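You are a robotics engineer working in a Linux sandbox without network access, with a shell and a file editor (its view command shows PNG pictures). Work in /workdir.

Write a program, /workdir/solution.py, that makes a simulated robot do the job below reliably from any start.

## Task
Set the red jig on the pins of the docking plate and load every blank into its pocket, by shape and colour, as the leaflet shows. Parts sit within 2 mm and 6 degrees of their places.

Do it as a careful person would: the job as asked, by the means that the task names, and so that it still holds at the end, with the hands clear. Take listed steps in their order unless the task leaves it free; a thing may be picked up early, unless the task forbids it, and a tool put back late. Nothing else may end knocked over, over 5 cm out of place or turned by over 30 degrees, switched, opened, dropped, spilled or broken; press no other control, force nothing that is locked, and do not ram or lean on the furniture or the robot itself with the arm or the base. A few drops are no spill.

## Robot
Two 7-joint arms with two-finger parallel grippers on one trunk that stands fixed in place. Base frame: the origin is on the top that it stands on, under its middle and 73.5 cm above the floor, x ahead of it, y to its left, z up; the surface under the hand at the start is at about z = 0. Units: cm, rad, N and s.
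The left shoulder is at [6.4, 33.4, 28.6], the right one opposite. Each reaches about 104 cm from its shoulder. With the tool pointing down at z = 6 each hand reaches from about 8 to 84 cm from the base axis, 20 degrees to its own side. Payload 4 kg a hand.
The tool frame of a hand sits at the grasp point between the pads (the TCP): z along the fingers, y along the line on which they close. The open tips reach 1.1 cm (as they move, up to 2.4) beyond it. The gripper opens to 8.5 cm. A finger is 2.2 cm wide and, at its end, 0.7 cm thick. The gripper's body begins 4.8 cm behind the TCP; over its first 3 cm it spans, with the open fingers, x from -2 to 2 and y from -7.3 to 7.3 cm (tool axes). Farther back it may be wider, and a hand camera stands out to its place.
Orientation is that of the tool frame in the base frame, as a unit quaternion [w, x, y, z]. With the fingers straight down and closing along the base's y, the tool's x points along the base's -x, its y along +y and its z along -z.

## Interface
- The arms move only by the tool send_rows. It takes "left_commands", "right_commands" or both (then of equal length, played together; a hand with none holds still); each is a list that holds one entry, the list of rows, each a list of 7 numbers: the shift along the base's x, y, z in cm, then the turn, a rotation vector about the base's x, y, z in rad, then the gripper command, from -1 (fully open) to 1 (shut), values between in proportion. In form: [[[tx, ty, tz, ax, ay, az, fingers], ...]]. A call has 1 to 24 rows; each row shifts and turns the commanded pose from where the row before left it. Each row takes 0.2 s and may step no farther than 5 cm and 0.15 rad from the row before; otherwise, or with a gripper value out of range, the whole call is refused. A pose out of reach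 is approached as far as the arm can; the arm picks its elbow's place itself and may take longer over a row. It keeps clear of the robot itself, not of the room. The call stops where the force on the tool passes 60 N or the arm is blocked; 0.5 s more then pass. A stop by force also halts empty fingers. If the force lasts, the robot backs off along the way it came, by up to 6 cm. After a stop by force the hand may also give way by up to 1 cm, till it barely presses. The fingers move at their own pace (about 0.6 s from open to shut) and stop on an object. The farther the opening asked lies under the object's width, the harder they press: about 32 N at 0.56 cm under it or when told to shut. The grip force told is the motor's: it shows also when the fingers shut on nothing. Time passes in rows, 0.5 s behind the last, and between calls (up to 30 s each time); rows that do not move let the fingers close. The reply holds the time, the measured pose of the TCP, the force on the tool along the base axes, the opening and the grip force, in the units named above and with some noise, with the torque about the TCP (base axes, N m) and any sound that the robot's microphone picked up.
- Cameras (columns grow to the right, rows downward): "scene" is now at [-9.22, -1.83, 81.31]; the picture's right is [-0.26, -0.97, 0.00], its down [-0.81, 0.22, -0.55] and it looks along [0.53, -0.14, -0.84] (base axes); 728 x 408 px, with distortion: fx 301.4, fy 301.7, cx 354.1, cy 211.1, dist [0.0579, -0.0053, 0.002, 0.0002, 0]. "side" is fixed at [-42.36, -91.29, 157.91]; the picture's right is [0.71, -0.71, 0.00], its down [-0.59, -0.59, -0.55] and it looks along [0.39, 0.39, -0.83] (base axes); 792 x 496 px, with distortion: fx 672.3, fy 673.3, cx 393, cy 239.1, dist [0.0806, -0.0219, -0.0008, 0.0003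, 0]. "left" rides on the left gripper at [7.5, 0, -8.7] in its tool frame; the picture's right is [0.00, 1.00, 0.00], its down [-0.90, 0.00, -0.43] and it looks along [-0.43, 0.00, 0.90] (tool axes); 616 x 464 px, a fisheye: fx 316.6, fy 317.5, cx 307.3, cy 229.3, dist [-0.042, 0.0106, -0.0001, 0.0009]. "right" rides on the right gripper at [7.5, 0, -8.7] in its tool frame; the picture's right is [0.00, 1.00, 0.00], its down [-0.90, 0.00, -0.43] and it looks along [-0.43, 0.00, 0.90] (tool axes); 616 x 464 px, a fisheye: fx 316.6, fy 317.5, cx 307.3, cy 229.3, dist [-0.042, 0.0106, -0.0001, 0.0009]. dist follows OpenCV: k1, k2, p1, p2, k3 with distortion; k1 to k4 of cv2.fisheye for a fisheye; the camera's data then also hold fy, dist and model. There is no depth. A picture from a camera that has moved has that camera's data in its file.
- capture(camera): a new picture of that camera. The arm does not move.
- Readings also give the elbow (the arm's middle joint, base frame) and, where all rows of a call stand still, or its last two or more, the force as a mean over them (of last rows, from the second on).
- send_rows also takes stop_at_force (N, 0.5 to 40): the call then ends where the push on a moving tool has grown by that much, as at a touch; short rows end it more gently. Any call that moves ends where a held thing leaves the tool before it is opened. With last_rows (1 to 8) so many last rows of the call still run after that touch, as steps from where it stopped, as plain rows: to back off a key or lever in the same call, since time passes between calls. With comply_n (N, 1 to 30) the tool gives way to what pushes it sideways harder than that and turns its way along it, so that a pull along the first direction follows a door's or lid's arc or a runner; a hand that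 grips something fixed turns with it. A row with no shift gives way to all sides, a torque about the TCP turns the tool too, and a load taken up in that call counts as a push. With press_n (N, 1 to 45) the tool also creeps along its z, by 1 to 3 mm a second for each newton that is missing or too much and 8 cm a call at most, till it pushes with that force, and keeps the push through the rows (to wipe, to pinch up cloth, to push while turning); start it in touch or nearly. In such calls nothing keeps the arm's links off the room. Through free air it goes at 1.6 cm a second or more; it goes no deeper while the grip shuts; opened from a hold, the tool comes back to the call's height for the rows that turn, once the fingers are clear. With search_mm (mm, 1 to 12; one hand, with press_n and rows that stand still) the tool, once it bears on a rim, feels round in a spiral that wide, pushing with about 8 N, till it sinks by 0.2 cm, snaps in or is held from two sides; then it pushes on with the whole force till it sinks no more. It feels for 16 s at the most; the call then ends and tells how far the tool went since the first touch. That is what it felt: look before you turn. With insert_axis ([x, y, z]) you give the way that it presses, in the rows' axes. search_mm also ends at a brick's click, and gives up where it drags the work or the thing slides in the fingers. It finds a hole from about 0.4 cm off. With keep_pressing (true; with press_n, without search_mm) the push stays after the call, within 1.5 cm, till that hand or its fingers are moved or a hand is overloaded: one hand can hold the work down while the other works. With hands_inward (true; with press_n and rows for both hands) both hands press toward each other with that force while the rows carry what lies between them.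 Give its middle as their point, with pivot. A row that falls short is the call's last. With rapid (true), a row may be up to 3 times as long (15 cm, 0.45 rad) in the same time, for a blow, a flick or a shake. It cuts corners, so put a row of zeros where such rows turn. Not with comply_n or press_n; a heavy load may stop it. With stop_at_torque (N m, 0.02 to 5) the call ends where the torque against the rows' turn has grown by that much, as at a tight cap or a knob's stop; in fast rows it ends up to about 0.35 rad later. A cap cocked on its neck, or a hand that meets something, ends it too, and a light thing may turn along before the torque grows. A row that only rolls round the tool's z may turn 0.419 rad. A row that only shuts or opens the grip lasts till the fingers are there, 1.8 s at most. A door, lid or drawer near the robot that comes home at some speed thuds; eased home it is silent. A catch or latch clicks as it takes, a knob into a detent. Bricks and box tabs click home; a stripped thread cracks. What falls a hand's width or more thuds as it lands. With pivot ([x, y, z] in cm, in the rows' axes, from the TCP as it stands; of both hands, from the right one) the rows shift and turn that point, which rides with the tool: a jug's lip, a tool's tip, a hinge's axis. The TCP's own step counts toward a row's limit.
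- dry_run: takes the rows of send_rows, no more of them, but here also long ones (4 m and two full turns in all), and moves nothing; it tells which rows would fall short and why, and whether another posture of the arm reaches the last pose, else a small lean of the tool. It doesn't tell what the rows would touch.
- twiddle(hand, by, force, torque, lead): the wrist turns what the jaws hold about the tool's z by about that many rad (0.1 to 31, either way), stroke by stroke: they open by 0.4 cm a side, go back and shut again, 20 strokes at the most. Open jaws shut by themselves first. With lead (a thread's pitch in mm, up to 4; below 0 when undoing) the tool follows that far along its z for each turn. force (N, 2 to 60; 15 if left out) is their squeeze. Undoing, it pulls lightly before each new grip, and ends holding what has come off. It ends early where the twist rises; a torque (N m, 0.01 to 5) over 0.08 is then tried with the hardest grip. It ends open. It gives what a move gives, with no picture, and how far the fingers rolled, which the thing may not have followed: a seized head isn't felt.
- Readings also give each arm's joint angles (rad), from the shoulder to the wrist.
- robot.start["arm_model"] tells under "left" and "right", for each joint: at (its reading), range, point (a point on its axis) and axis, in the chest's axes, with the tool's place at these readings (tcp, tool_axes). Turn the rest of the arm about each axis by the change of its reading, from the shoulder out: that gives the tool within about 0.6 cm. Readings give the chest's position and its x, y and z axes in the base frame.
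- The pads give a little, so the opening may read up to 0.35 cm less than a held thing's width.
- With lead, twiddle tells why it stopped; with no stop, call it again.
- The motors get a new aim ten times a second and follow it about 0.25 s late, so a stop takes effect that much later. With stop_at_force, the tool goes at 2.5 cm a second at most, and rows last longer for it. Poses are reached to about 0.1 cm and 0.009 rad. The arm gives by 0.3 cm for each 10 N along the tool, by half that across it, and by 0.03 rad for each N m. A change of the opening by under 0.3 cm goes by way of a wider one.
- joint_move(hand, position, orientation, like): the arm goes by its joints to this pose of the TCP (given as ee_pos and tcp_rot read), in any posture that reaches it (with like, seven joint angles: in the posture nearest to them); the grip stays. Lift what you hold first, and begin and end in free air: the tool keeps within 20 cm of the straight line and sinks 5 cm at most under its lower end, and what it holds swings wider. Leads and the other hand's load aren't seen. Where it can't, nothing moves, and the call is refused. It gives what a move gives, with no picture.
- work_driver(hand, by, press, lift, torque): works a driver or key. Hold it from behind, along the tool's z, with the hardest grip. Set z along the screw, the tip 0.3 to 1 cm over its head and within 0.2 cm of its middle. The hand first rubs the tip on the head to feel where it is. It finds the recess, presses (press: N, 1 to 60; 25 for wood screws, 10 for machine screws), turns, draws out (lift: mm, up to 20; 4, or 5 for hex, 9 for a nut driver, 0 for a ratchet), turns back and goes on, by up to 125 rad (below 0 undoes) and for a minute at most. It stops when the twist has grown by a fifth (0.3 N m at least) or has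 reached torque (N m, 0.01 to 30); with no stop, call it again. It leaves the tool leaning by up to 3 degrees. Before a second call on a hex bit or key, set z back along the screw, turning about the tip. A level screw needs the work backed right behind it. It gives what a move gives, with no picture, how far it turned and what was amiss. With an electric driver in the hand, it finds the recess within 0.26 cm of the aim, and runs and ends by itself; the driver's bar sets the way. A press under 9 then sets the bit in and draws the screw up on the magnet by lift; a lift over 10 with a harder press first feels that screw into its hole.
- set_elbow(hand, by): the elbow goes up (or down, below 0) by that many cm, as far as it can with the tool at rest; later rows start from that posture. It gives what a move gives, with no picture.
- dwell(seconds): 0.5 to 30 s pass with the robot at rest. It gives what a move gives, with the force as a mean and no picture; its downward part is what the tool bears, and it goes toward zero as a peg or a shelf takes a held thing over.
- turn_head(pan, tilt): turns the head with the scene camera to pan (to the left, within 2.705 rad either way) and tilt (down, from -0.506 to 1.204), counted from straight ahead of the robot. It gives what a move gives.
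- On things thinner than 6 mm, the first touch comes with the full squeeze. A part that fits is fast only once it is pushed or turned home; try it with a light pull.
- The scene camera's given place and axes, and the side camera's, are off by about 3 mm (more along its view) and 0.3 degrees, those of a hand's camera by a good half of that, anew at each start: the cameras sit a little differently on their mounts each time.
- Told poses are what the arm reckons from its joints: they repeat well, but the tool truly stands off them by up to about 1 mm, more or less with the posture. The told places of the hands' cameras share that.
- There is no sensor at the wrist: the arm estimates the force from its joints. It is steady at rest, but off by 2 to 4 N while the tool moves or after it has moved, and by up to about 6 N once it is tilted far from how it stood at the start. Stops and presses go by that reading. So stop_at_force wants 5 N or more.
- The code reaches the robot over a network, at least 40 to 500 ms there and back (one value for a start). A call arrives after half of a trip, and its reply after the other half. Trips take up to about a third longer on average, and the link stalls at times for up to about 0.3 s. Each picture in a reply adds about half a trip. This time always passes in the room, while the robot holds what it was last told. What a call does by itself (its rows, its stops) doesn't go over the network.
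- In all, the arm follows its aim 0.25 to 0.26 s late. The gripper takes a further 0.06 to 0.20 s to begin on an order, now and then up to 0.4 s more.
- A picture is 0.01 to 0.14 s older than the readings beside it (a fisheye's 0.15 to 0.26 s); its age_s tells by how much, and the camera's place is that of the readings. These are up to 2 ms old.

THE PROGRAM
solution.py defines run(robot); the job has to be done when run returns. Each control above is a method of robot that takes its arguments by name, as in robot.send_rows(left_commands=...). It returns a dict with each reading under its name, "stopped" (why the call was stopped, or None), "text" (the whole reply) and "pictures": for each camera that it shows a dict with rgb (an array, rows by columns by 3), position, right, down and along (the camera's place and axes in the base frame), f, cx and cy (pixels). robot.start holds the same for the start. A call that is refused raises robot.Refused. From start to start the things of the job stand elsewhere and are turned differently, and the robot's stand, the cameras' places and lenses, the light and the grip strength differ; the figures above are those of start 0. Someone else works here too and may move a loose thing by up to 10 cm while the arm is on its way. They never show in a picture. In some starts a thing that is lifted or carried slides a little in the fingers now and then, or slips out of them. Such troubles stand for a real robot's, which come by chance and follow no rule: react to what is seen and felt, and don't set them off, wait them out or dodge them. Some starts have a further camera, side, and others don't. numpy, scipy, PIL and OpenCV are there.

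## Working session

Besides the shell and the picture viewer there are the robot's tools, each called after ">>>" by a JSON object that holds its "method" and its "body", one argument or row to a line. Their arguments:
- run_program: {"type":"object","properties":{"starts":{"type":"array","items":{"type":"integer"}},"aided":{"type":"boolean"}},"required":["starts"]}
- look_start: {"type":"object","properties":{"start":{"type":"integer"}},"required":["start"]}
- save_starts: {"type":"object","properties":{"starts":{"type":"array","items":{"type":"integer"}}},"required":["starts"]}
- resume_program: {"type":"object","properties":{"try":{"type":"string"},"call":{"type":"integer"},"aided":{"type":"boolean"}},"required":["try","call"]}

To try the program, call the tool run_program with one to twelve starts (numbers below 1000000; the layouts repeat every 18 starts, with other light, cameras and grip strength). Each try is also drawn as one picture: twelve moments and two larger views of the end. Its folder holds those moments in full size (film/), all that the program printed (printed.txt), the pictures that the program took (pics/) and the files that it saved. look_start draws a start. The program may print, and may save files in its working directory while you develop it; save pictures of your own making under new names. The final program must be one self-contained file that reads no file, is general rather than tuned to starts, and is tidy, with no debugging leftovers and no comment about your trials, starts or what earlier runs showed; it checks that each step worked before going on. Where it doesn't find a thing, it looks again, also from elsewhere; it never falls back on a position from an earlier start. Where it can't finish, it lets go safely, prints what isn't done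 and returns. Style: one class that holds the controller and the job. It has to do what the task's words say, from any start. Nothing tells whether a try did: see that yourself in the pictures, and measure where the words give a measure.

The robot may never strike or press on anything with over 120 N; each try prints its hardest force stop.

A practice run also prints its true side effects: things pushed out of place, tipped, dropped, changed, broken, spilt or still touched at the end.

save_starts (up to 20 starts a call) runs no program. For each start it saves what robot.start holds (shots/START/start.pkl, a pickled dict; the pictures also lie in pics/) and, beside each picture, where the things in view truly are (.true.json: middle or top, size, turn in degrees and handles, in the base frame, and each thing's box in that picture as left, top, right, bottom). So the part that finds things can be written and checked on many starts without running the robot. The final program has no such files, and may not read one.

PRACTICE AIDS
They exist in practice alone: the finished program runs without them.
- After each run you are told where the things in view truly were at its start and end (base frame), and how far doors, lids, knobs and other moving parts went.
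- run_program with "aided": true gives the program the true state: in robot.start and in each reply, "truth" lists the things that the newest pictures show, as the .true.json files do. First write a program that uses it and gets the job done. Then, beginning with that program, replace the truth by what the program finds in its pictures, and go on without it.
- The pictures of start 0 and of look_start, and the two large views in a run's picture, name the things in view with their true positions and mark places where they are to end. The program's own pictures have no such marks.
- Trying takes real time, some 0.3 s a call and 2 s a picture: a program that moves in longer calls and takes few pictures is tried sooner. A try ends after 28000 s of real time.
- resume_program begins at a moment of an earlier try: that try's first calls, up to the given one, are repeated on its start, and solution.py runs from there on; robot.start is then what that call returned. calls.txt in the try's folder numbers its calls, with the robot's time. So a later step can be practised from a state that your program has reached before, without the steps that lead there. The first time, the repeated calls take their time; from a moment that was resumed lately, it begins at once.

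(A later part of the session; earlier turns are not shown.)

View /workdir/dev/s1.png

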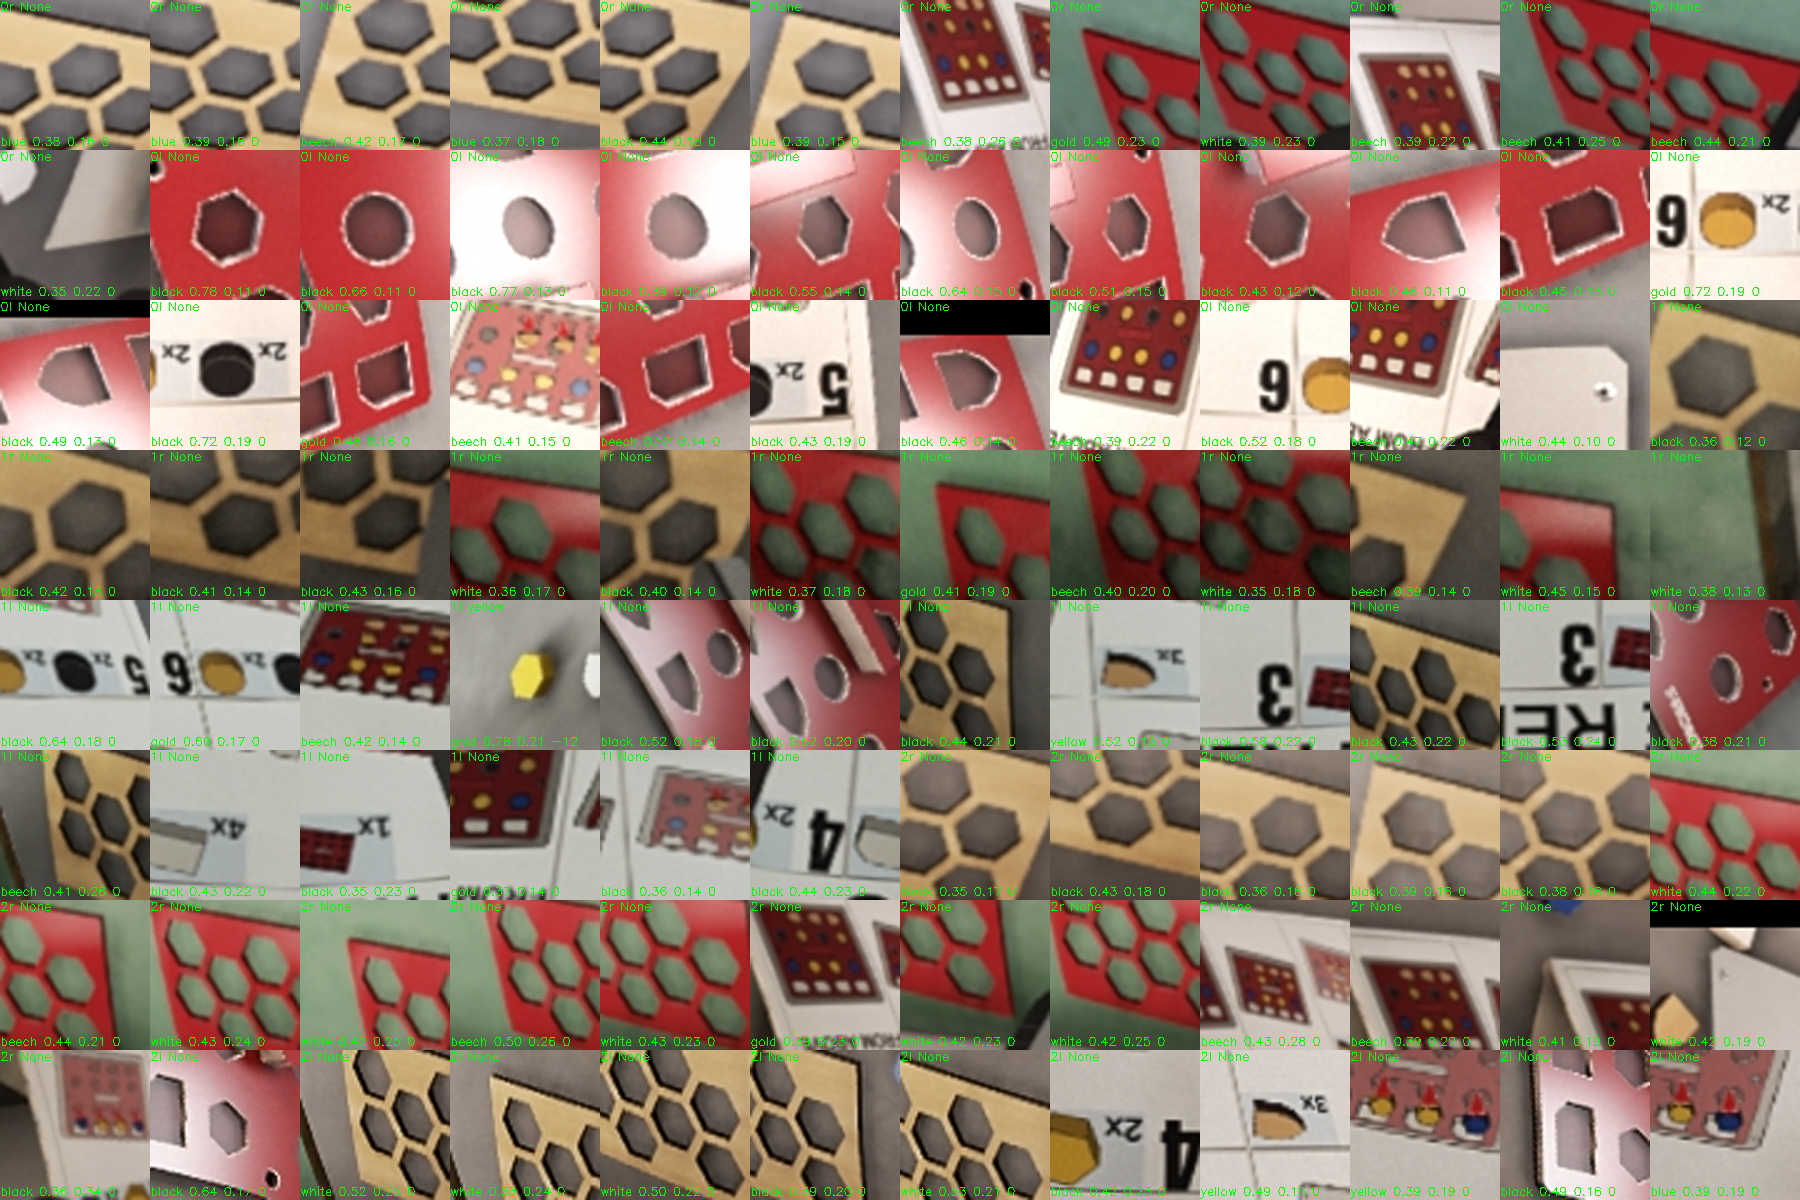

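```bash
cd /workdir && ls -la . src dev runs && cat src/a_model.py src/b_geom.py
```

```text
.:
total 40
drwxr-xr-x  8 agent agent 4096 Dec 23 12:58 .
drwxr-xr-x 22 root  root  4096 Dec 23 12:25 ..
drwxr-xr-x  2 agent agent 4096 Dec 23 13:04 dev
drwxr-xr-x  2 agent agent 4096 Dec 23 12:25 pics
drwxr-xr-x  6 agent agent 4096 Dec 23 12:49 runs
drwxr-xr-x 30 agent agent 4096 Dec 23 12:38 shots
-rw-r--r--  1 agent agent 4643 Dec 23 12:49 solution.py
drwxr-xr-x  2 agent agent 4096 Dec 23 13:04 src
drwxr-xr-x  3 agent agent 4096 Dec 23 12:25 start0

dev:
total 9828
drwxr-xr-x 2 agent agent    4096 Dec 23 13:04 .
drwxr-xr-x 8 agent agent    4096 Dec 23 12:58 ..
-rw-r--r-- 1 agent agent    1609 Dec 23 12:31 base.py
-rw-r--r-- 1 agent agent    2287 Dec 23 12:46 cam.py
-rw-r--r-- 1 agent agent    4073 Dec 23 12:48 fit0.py
-rw-r--r-- 1 agent agent     608 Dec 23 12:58 lib.py
-rw-r--r-- 1 agent agent     682 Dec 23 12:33 mont.py
-rw-r--r-- 1 agent agent 3042029 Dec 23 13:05 s1.png
-rw-r--r-- 1 agent agent 3604424 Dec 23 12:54 s2.png
-rw-r--r-- 1 agent agent 3373618 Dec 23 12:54 s3.png
-rw-r--r-- 1 agent agent     598 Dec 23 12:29 sheet.py
-rw-r--r-- 1 agent agent     944 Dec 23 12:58 t1.py
-rw-r--r-- 1 agent agent    2476 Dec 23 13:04 t2.py

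runs:
total 24
drwxr-xr-x 6 agent agent 4096 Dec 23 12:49 .
drwxr-xr-x 8 agent agent 4096 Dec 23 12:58 ..
drwxr-xr-x 4 agent agent 4096 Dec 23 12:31 002_start0
drwxr-xr-x 4 agent agent 4096 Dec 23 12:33 003_start0
drwxr-xr-x 4 agent agent 4096 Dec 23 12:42 005_start16
drwxr-xr-x 4 agent agent 4096 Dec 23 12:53 006_start0

src:
total 40
drwxr-xr-x 2 agent agent  4096 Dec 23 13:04 .
drwxr-xr-x 8 agent agent  4096 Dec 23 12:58 ..
-rw-r--r-- 1 agent agent  2803 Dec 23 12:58 a_model.py
-rw-r--r-- 1 agent agent  4233 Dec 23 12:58 b_geom.py
-rw-r--r-- 1 agent agent 11839 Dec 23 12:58 c_vision.py
-rw-r--r-- 1 agent agent  4467 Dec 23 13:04 d_blanks.py
"""Set the red jig on the docking plate's pins and load the blanks as the leaflet shows.

Lengths are in cm and angles in rad, in the base frame. A thing's pose is
(x, y, z, yaw, roll, pitch, grow): the middle of its top face, its turn and lean, and how much
larger than it is its outline looks. A hand's pose is (x, y, z, yaw, tilt): the point between
the fingertips, the way its camera faces, and its lean about the line on which the fingers close.
"""
from itertools import product
from types import SimpleNamespace

import cv2
import numpy as np
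from scipy.spatial.transform import Rotation

PI = np.pi


def regular(corners, radius):
    angles = np.arange(corners) * 2 * PI / corners
    return radius * np.column_stack([np.cos(angles), np.sin(angles)])


def rectangle(half_x, half_y):
    return np.array([(-half_x, -half_y), (half_x, -half_y), (half_x, half_y), (-half_x, half_y)])


# The blanks: outline, how often it repeats in a full turn, and the grips as (turn, width, cost).
SHAPES = {
    "name": (np.array([(-1.9, -1.3), (1.9, -1.3), (1.9, 0.4), (1.0, 1.3), (-1.9, 1.3)]), 1,
             [(0, 2.6, 0), (PI, 2.6, 0), (PI / 2, 3.8, 1.5), (-PI / 2, 3.8, 1.5)]),
    "hexagon": (regular(6, 1.6), 6, [(k * PI / 3, 2.77, 0) for k in range(6)]),
    "round": (regular(24, 1.405), 24, [(k * PI / 12, 2.8, 0) for k in range(24)]),
    "shield": (np.array([(-1.8, -1.3), (0.1, -1.3), (1.1, -0.8), (1.8, 0), (1.1, 0.8), (0.1, 1.3),
                         (-1.8, 1.3)]), 1,
               [(0, 2.6, 0), (PI, 2.6, 0), (PI / 2, 3.6, 8), (-PI / 2, 3.6, 8)]),
}
KINDS = {"white": "name", "blue": "hexagon", "yellow": "hexagon", "gold": "round", "black": "round",
         "beech": "shield"}
BLANK_HEIGHT = 1.4

# The leaflet's steps 3 to 6: (colour, x, y, turn) in the jig, with FRONT at the lower right.
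POCKETS = [
    ("white", -8.7, 8.2, 0), ("white", -2.9, 8.2, 0), ("white", 2.9, 8.2, PI), ("white", 8.7, 8.2, PI),
    ("blue", -8.7, 3.6, 0), ("yellow", -2.9, 3.6, 0), ("yellow", 2.9, 3.6, 0), ("blue", 8.7, 3.6, 0),
    ("gold", -8.7, -3.6, 0), ("black", -2.9, -3.6, 0), ("gold", 2.9, -3.6, 0), ("black", 8.7, -3.6, 0),
    ("beech", -8.78, -8.2, PI), ("beech", -2.82, -8.2, 0), ("beech", 2.98, -8.2, 0),
]
POCKET_DEPTH, POCKET_RIM = 0.6, 0.165
JIG, JIG_HEIGHT = rectangle(12.2, 10.5), 1.0
HANDLE, HANDLE_HEIGHT = rectangle(4.0, 0.9), 2.4
PLATE, PLATE_HEIGHT = rectangle(14.0, 12.0), 0.8
PIN_SPACING, PIN_HEIGHT = 11.0, 1.5
BENCH_FRONT, BENCH_BACK, BENCH_SIDE = 47.0, 39.5, 62.0  # free bench top, from the plate's middle
SHEET_HALF_WIDTH, SHEET_LENGTH, SHEET_SLOPE, SHEET_FOOT = 21.0, 29.7, PI / 3, 0.8
SHEET_PICTURES = [(-5, 19.3), (5, 18.8), (15, 18.9), (-15, 6.0), (-5, 5.9), (5, 7.1), (15, 6.5)]

TIP, WRIST, FULL_OPENING = 2.37, 31.0, 8.5  # fingertips beyond the TCP, wrist behind it


# ---------------------------------------------------------------- geometry

def wrap(angle, period=2 * PI):
    return (angle + period / 2) % period - period / 2


def pose_of(x, y, z, yaw):
    return np.array([x, y, z, yaw, 0.0, 0.0, 0.0])


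def axes_of(pose):
    return Rotation.from_euler("ZXY", pose[3:6]).as_matrix()


def placed(points, pose):
    """Points of a thing (rows of x, y and perhaps z) in the base frame."""
    points = np.atleast_2d(np.asarray(points, float))
    return points @ axes_of(pose)[:, :points.shape[1]].T + pose[:3]


def seen_from(pose, points):
    """Base frame points in the level frame of a thing."""
    cos, sin = np.cos(pose[3]), np.sin(pose[3])
    return (np.asarray(points)[..., :3] - pose[:3]) @ np.array([[cos, -sin, 0], [sin, cos, 0], [0, 0, 1]])


def outline(polygon, step, z=0.0, grow=0.0):
    """Points along a polygon's sides, as rows of x, y, z and the outward normal's x, y, z."""
    rows = []
    for start, end in zip(polygon, np.roll(polygon, -1, axis=0)):
        length = np.linalg.norm(end - start)
        along = (end - start) / length
        normal = np.array([along[1], -along[0]])
        count = max(1, round(length / step))
        for share in (np.arange(count) + 0.5) / count:
            rows.append([*(start + share * length * along + grow * normal), z, *normal, 0.0])
    return np.array(rows)


def prism(polygon, top, bottom):
    return np.array([(x, y, z) for x, y in polygon for z in (top, bottom)])


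def polygon_gap(polygon, points):
    """How far points lie outside a convex polygon; below zero inside."""
    sides = np.roll(polygon, -1, axis=0) - polygon
    normals = sides[:, ::-1] * [1, -1] / np.linalg.norm(sides, axis=1, keepdims=True)
    return (points[..., :2] @ normals.T - (polygon * normals).sum(axis=1)).max(axis=-1)


def blank_edges(polygon, step=0.2):
    return np.vstack([outline(polygon, step), outline(polygon, 1.5 * step, -BLANK_HEIGHT)])


def jig_edges(step):
    """The borders of the jig's red face, with normals that point into the red."""
    parts = [outline(JIG, step) * [1, 1, 1, -1, -1, 1]]
    for colour, x, y, turn in POCKETS:
        rim = outline(SHAPES[KINDS[colour]][0], 0.1, grow=POCKET_RIM)
        rim = rim[np.linspace(0, len(rim), round(11 / step), endpoint=False).astype(int)]
        parts.append(rim * np.cos(turn) + [x, y, 0, 0, 0, 0])
    return np.vstack(parts)


def sheet_points(across, up):
    """Points on the leaflet's face, from the table under the middle of its foot."""
    across, up = np.broadcast_arrays(across, up)
    return np.stack([across, up * np.cos(SHEET_SLOPE), SHEET_FOOT + up * np.sin(SHEET_SLOPE)], axis=-1)


def tool_frames(poses):
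    """The TCP and the tool's axes (columns) for hand poses."""
    poses = np.asarray(poses, float)
    axes = Rotation.from_euler("ZY", poses[..., 3:5]).as_matrix() * [-1, 1, -1]
    return poses[..., :3] - TIP * axes[..., 2], axes


def finger_sections(opening):
    """Cross-sections of one finger and its links in the tool frame, from the tip back."""
    tip = TIP - 0.027 * max(opening - 1.5, 0) ** 2 + 0.03
    inner = opening / 2
    sections = [(tip, 1.1, inner, inner + 0.75), (tip - 0.65, 1.1, inner, inner + 0.75),
                (tip - 0.7, 1.1, inner, inner + 1.4), (tip - 3.9, 1.1, inner, inner + 1.45),
                (tip - 4.6, 1.4, inner, inner + 3.1), (-4.8, 2.0, 0.0, max(5.8, inner + 3.1)),
                (-7.3, 2.0, 0.0, 7.0)]
    return np.array([[(x, y, z) for x in (-half, 0, half) for y in (near, far)]
                     for z, half, near, far in sections])


def hand_points(opening):
    """Points on the skin of the fingers, the hand, its cameras and the wrist, in the tool frame."""
    sections = finger_sections(opening)
    finger = np.vstack([sections, (sections[2:-1] + sections[3:]) / 2]).reshape(-1, 3)
    body = [(x, y, -z) for x, y in regular(8, 4.0) for z in (9, 12, 16, 21, 26, 31)]
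    for xs, half_width, zs in (((6.2, 8.0, 9.7), 1.6, (8, 11.5)), ((-5.9,), 1.7, (8, 12)),
                               ((4.5, 7.6), 4.4, (14, 16.5))):
        body += [(x, y, -z) for x in xs for y in (-half_width, 0, half_width) for z in zs]
    return np.vstack([finger, finger * [1, -1, 1], body])
```

```bash
cd /workdir && cat src/c_vision.py src/d_blanks.py
```

```text
# ---------------------------------------------------------------- pictures

def make_view(picture):
    left, _, right = np.linalg.svd(np.array([picture["right"], picture["down"], picture["along"]]))
    rgb = np.asarray(picture["rgb"], np.float32)
    view = SimpleNamespace(
        rgb=rgb, place=np.array(picture["position"], float), axes=left @ right,
        focus=np.array([picture["f"], picture.get("fy", picture["f"])]),
        centre=np.array([picture["cx"], picture["cy"]]), dist=picture.get("dist", np.zeros(5)),
        fisheye=picture.get("model") == "fisheye", free=np.zeros(rgb.shape[:2], np.uint8))
    view.free[3:-3, 3:-3] = 1
    if view.fisheye:
        rows, columns = np.indices(view.free.shape)
        view.free[np.hypot(columns - view.centre[0], rows - view.centre[1]) > 0.99 * view.focus[0]] = 0
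    return view


def changed(view, **fields):
    return SimpleNamespace(**{**vars(view), **fields})


def remounted(view, mount):
    """The view of a camera that is shifted and turned a little on its mount."""
    return changed(view, place=view.place + mount[:3] @ view.axes,
                   axes=Rotation.from_rotvec(mount[3:]).as_matrix().T @ view.axes)


def project(view, points):
    local = (np.asarray(points) - view.place) @ view.axes.T
    k = view.dist
    if view.fisheye:
        radius = np.hypot(local[..., 0], local[..., 1]) + 1e-9
        angle = np.arctan2(radius, local[..., 2])
        bent = angle * np.polyval([k[3], k[2], k[1], k[0], 1], np.minimum(angle, 1.5) ** 2)
        return local[..., :2] * (bent / radius)[..., None] * view.focus + view.centre
    depth = np.maximum(local[..., 2], 1e-3)
    x, y = local[..., 0] / depth, local[..., 1] / depth
    square = x * x + y * y
    bend = np.polyval([k[4], k[1], k[0], 1], np.minimum(square, 4))
    return np.stack([x * bend + 2 * k[2] * x * y + k[3] * (square + 2 * x * x),
                     y * bend + 2 * k[3] * x * y + k[2] * (square + 2 * y * y)], -1) * view.focus + view.centre


def sample(image, pixels, how=cv2.INTER_LINEAR):
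    grid = np.clip(pixels, -9, 9999).astype(np.float32)
    values = cv2.remap(image, grid.reshape(grid.shape[0], -1, 2), None, how)
    return values.reshape(grid.shape[:-1] + image.shape[2:])


def in_sight(view, points):
    return sample(view.free, project(view, points), cv2.INTER_NEAREST) > 0


def without(view, bodies, margin=2):
    """The view with what convex bodies hide masked out."""
    hidden = np.zeros_like(view.free)
    for body in bodies:
        hull = cv2.convexHull(np.clip(project(view, body), -2000, 2000).round().astype(np.int32))
        cv2.fillConvexPoly(hidden, hull, 1)
    hidden = cv2.dilate(hidden, np.ones((2 * margin + 1, 2 * margin + 1), np.uint8))
    return changed(view, free=view.free * (1 - hidden))


def level_grid(centre, half, step):
    count = int(np.ceil(half / step))
    x, y = np.meshgrid(*2 * [np.arange(-count, count + 1) * step])
    return np.stack([x, y, 0 * x], axis=-1) + centre[:3]


def redness(rgb):
    return (rgb[..., 0] - np.maximum(rgb[..., 1], rgb[..., 2])) / (rgb[..., 0] + 20)


def edge_maps(view, grid, bins):
    """How sharp an edge crosses each point of a level grid (0 to 1), for each way it may face."""
    pixels = project(view, grid)
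    free = sample(view.free, pixels, cv2.INTER_NEAREST)
    patch = cv2.GaussianBlur(sample(view.rgb, pixels), (0, 0), 0.7)
    dy, dx = np.gradient(patch, axis=(0, 1))
    xx, xy, yy = (dx * dx).sum(axis=2), (dx * dy).sum(axis=2), (dy * dy).sum(axis=2)
    maps = np.empty((bins,) + free.shape, np.float32)
    for index in range(bins):
        cos, sin = float(np.cos(index * PI / bins)), float(np.sin(index * PI / bins))
        square = np.maximum(cos * cos * xx + 2 * cos * sin * xy + sin * sin * yy, 0)
        across, along = np.sqrt(square), np.sqrt(np.maximum(xx + yy - square, 0))
        shift = np.array([round(3 * sin), round(3 * cos)])
        beside = np.minimum(np.roll(across, shift, (0, 1)), np.roll(across, -shift, (0, 1)))
        sharp = np.maximum(across - 0.7 * beside - 1.2 * along, 0)
        maps[index] = free * sharp / (sharp + 5)
    return maps


def facing_edges(view, edges, pose):
    """Points and normals of a thing's edges in the base frame, and which of them the camera sees."""
    normals = edges[:, 3:] @ axes_of(pose).T
    points = placed(edges[:, :3], pose) + pose[6] * normals * (edges[:, 2:3] >= 0)
    towards = view.place - points
    facing = (towards * normals).sum(axis=1) / np.linalg.norm(towards, axis=1)
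    return points, normals, (edges[:, 2] >= 0) | (facing > 0.12)


def search_edges(view, maps, centre, step, edges, yaws, reach):
    """The pose near a centre at which a thing's edges lie best on the edge maps, and its score."""
    bins, middle = len(maps), maps.shape[1] // 2
    span = np.broadcast_to(np.round(np.asarray(reach) / step).astype(int), 2)
    windows = np.lib.stride_tricks.sliding_window_view(maps, 2 * span[::-1] + 1, axis=(1, 2))
    best = (-1.0, None)
    for yaw in yaws:
        points, normals, seen = facing_edges(view, edges, pose_of(*centre[:3], yaw))
        rays = points[seen] - view.place
        flat = view.place + rays * (centre[2] - view.place[2]) / rays[:, 2:]
        cells = np.round((flat - centre[:3])[:, :2] / step).astype(int) + middle - span
        cells = np.clip(cells, 0, np.array(windows.shape[2:0:-1]) - 1)
        ways = np.round(np.arctan2(normals[seen, 1], normals[seen, 0]) * bins / PI).astype(int) % bins
        scores = windows[ways, cells[:, 1], cells[:, 0]].mean(axis=0)
        row, column = np.unravel_index(scores.argmax(), scores.shape)
        if scores[row, column] > best[0]:
            x, y = centre[:2] + (np.array([column, row]) - span) * step
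            best = (float(scores[row, column]), pose_of(x, y, centre[2], yaw))
    return best


def edge_offsets(view, pixels, normals, reach, into_red):
    """How far along its normal the nearest clear edge lies from each pixel, and its weight."""
    steps = np.arange(-reach - 1, reach + 1.01, 0.25)
    line = pixels[:, None] + steps[:, None] * normals[:, None]
    beside = normals[:, None, ::-1] * [-1, 1]
    profile = sum(sample(view.rgb, line + side * beside, cv2.INTER_CUBIC) for side in (-1, 0, 1)) / 3
    slope = (profile[:, 6:] - profile[:, :-6]) / 1.5
    slope = slope[..., 0] - slope[..., 1] if into_red else np.linalg.norm(slope, axis=2)
    steps = steps[4:-4]
    before, here, after = slope[:, :-2], slope[:, 1:-1], slope[:, 2:]
    peaks = np.where((here >= before) & (here > after), here, 0)
    chosen = np.arange(len(pixels)), (peaks / (1 + (steps / reach) ** 2)).argmax(axis=1)
    bend = np.minimum(before[chosen] - 2 * here[chosen] + after[chosen], -1e-6)
    offsets = steps[chosen[1]] + 0.25 * np.clip((before[chosen] - after[chosen]) / (2 * bend), -0.5, 0.5)
    strength = np.maximum(peaks[chosen] - 2, 0)
    return offsets, strength / (strength + 6)


def fit_edges(views, edges, pose, freedom, reaches, into_red=False, mount_freedom=0.0):
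    """Refine a pose, and the camera's mount, till the thing's edges lie on those in the views.

    The freedoms are the expected errors of the first guess. The result holds the pose, the mount's
    correction, and the count and the share of the visible edge points that were met.
    """
    spread = np.concatenate([freedom, np.broadcast_to(mount_freedom, 6)])
    loose = np.flatnonzero(spread)
    first = np.concatenate([pose, np.zeros(6)])
    state = first.copy()

    def pixels_at(view, values, slide=0.0):
        points, normals, _ = facing_edges(view, edges, values[:7])
        return project(remounted(view, values[7:]), points + slide * np.cross([0, 0, 1], normals))

    for reach in reaches:
        slopes, offsets, weights = [], [], []
        for view in views:
            pixels = pixels_at(view, state)
            normals = (pixels_at(view, state, 0.01) - pixels)[:, ::-1] * [-1, 1]
            normals /= np.linalg.norm(normals, axis=1, keepdims=True) + 1e-12
            seen = facing_edges(view, edges, state[:7])[2] & (sample(view.free, pixels, cv2.INTER_NEAREST) > 0)
            if seen.any():
                found = edge_offsets(view, pixels[seen], normals[seen], reach, into_red)
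                offsets.append(found[0])
                weights.append(found[1])
                moved = [pixels_at(view, state + 1e-4 * np.eye(13)[index]) for index in loose]
                slopes.append(((np.array(moved) - pixels) * normals).sum(axis=2).T[seen] / 1e-4)
        if not slopes:
            return SimpleNamespace(pose=first[:7], mount=first[7:], count=0, share=0.0)
        slopes, offsets, weights = np.vstack(slopes), np.concatenate(offsets), np.concatenate(weights)
        change, prior = np.zeros(len(loose)), spread[loose] ** -2.0
        for _ in range(6):
            robust = weights / (1 + ((offsets - slopes @ change) / max(0.7, reach / 2)) ** 2) ** 2
            change = np.linalg.solve(slopes.T @ (slopes * robust[:, None]) + np.diag(prior),
                                     slopes.T @ (robust * offsets) + prior * (first - state)[loose])
        state[loose] += change
    met = (np.abs(offsets - slopes @ change) < 0.9) & (weights > 0.25)
    return SimpleNamespace(pose=state[:7], mount=state[7:], count=int(met.sum()), share=float(met.mean()))


def spot_plate(view, centre, reach):
    """The docking plate's rough pose within reach of a centre, and how well it matches."""
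    centre = np.array([*centre[:2], PLATE_HEIGHT])
    maps = edge_maps(view, level_grid(centre, reach + 19, 0.3), 12)
    maps = np.array([cv2.dilate(layer, np.ones((2, 2), np.uint8)) for layer in maps])
    return search_edges(view, maps, centre, 0.3, outline(PLATE, 1.0), np.radians(np.arange(-134, -45, 2)), reach)


def spot_jig(view, centre, reach):
    """The jig's rough pose within reach of a centre, and how well it matches."""
    step = float(np.clip(np.linalg.norm(view.place - centre[:3]) / view.focus[0], 0.2, 0.3))
    maps = edge_maps(view, level_grid(centre, reach + 17, step), 12)
    maps = np.array([cv2.dilate(layer, np.ones((2, 2), np.uint8)) for layer in maps])
    return search_edges(view, maps, centre, step, jig_edges(0.8), np.radians(np.arange(0, 360, 2)), reach)


def spot_leaflet(view, plate):
    """The leaflet's pose behind the plate, by its red pictures and white margins, and the match."""
    red = [(x + dx, y + dy) for x, y in SHEET_PICTURES for dx in (-2.8, 0, 2.8) for dy in (-2, 0, 2)]
    white = [(x, y) for x in (-20, -10, 0, 10, 20) for y in (1, 3, 6, 9, 12, 16, 19, 22)]
    white += [(x, y) for x in (-15, -5, 5, 15) for y in (0.8, 14.2)]
    around = [(x, -1.2) for x in range(-20, 21, 4)] + [(x, y) for x in (-22.2, 22.2) for y in (1, 4, 7)]
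    points = sheet_points(*np.array(red + white + around, float).T)
    tint = np.minimum(redness(view.rgb) - np.median(redness(view.rgb)), 0.25) / 0.25
    light = view.rgb.min(axis=2) / 255
    best = (-1.0, placed([(0, 22)], plate)[0].tolist()[:2] + [plate[3]])
    for half, step, turns in ((24, 1.0, np.arange(-20, 21, 4)), (1.5, 0.25, np.arange(-3, 3.1, 0.5))):
        x, y, yaw = best[1]
        shifts = level_grid(np.array([x, y, 0]), half, step).reshape(-1, 1, 3)
        for turn in yaw + np.radians(turns):
            pixels = project(view, placed(points, pose_of(0, 0, 0, turn)) + shifts)
            tints, lights = sample(tint, pixels), sample(light, pixels)
            sheet = slice(len(red), len(red) + len(white))
            scores = (tints[:, :len(red)].mean(axis=1) - np.abs(tints[:, sheet]).mean(axis=1)
                      + lights[:, sheet].mean(axis=1) - lights[:, sheet.stop:].mean(axis=1))
            if scores.max() > best[0]:
                best = (float(scores.max()), [*shifts[scores.argmax(), 0, :2], turn])
    return best[0], pose_of(*best[1][:2], 0, best[1][2])


def blank_spots(view, height):
    """Places on a level at which edges close round something of a blank's size, best first."""
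    above = view.place[2] - height
    step = float(np.clip(1.3 * above / view.focus[0], 0.12, 0.25))
    grid = level_grid(np.array([*view.place[:2], height]), min(1.7 * above + 3, 90), step)
    seen = np.argwhere(in_sight(view, grid[::8, ::8])) * 8
    if not len(seen):
        return []
    grid = grid[seen[:, 0].min():seen[:, 0].max() + 1, seen[:, 1].min():seen[:, 1].max() + 1]
    maps, votes = edge_maps(view, grid, 8), []
    size = int(np.ceil(2.3 / step))
    for index in range(16):
        way = np.array([np.cos(index * PI / 8), np.sin(index * PI / 8)])
        kernel = np.zeros((2 * size + 1, 2 * size + 1), np.uint8)
        for radius, aside in product(np.arange(1.2, 2.05, step / 2), np.arange(-0.4, 0.41, step / 2)):
            column, row = np.round((radius * way + aside * way[::-1] * [-1, 1]) / step).astype(int) + size
            kernel[row, column] = 1
        votes.append(cv2.dilate(maps[index % 8], kernel))
    votes = cv2.GaussianBlur(np.mean(votes, axis=0), (0, 0), 0.25 / step)
    peaks = (votes == cv2.dilate(votes, np.ones((2 * size + 1, 2 * size + 1), np.uint8))) & (votes > 0.25)
    return list(grid[peaks][np.argsort(-votes[peaks])])


def blank_colours(view, polygon, pose):
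    """What a blank's top, its whole body and the ground round it look like."""
    inside = np.vstack([outline(polygon, 0.3)[:, :2] * share for share in (0.2, 0.5, 0.8)])
    points, _, seen = facing_edges(view, outline(polygon, 0.2, -0.6, -0.05), pose)
    top = sample(view.rgb, project(view, placed(inside, pose)))
    body = np.vstack([top, sample(view.rgb, project(view, np.vstack([points[seen], pose[:3]])))])
    ring = pose[:3] + np.column_stack([regular(32, 3.0), np.full(32, -0.8)])
    ground = sample(view.rgb, project(view, ring[in_sight(view, ring) | (np.arange(32) == 0)]))
    return top, body, ground


def colour_doubts(top, body, ground):
    """For each kind of blank, how much the colours speak against it (0 to 1)."""
    def doubt(value, sure, never):
        return float(np.clip((value - sure) / (never - sure), 0, 1))

    ground = np.median(ground, axis=0)
    cast = np.clip((ground + 15) / (ground.mean() + 15), 0.85, 1.15)
    top, body = (top + 15) / cast, (body + 15) / cast
    warmth = np.log(body[:, :2].mean(axis=1) / body[:, 2])
    warm, cold = np.percentile(warmth, 85), -np.percentile(warmth, 15)
    light = np.log(np.median(top.mean(axis=1)) / (ground.mean() + 15))
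    dark = np.log(np.percentile(body.mean(axis=1), 8) / (ground.mean() + 15))
    middle = np.median(top, axis=0)
    red = doubt(np.log(middle[0] / middle[1]), 0.45, 0.7)
    return {
        "white": max(doubt(abs(np.median(warmth)), 0.12, 0.3), doubt(light, 0.05, -0.3), red),
        "blue": doubt(cold, 0.3, 0.1),
        "yellow": max(doubt(warm, 0.4, 0.12), red),
        "gold": max(doubt(warm, 0.4, 0.12), red),
        "black": max(doubt(max(warm, cold), 0.2, 0.4), doubt(dark, -0.5, -0.1), red),
        "beech": max(doubt(warm, 0.2, 0.05), doubt(np.median(warmth), 0.55, 0.85), doubt(light, -0.2, -0.7), red),
    }


def identify_blank(view, spot, reach=0.7):
    """The blank that best explains the picture at a spot: its kind, pose and score."""
    distance = np.linalg.norm(view.place - spot)
    pixel = distance ** 1.5 / (view.place[2] - spot[2]) ** 0.5 / view.focus[0]
    step = float(np.clip(pixel, 0.05, 0.2))
    maps = edge_maps(view, level_grid(spot, reach + 5, step), 18)
    matches = {}
    for shape, (polygon, repeats, _) in SHAPES.items():
        yaws = np.arange(0, 2 * PI / repeats - 1e-6, min(PI / 30, 2 * PI / repeats))
        score, pose = search_edges(view, maps, spot, step, blank_edges(polygon), yaws, reach)
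        matches[shape] = score, pose, colour_doubts(*blank_colours(view, polygon, pose))
    scores = {kind: matches[shape][0] - 0.4 * matches[shape][2][kind] for kind, shape in KINDS.items()}
    kind = max(scores, key=scores.get)
    return SimpleNamespace(kind=kind, pose=matches[KINDS[kind]][1], score=scores[kind], scores=scores,
                           pixel=pixel, matches=matches)


def gripper_masked(view, tcp, axes, opening):
    sections = finger_sections(opening)
    parts = [np.vstack(pair) * [1, side, 1] for pair in zip(sections[:-1], sections[1:]) for side in (1, -1)]
    return without(view, [tcp + part @ axes.T for part in parts], 7)
```

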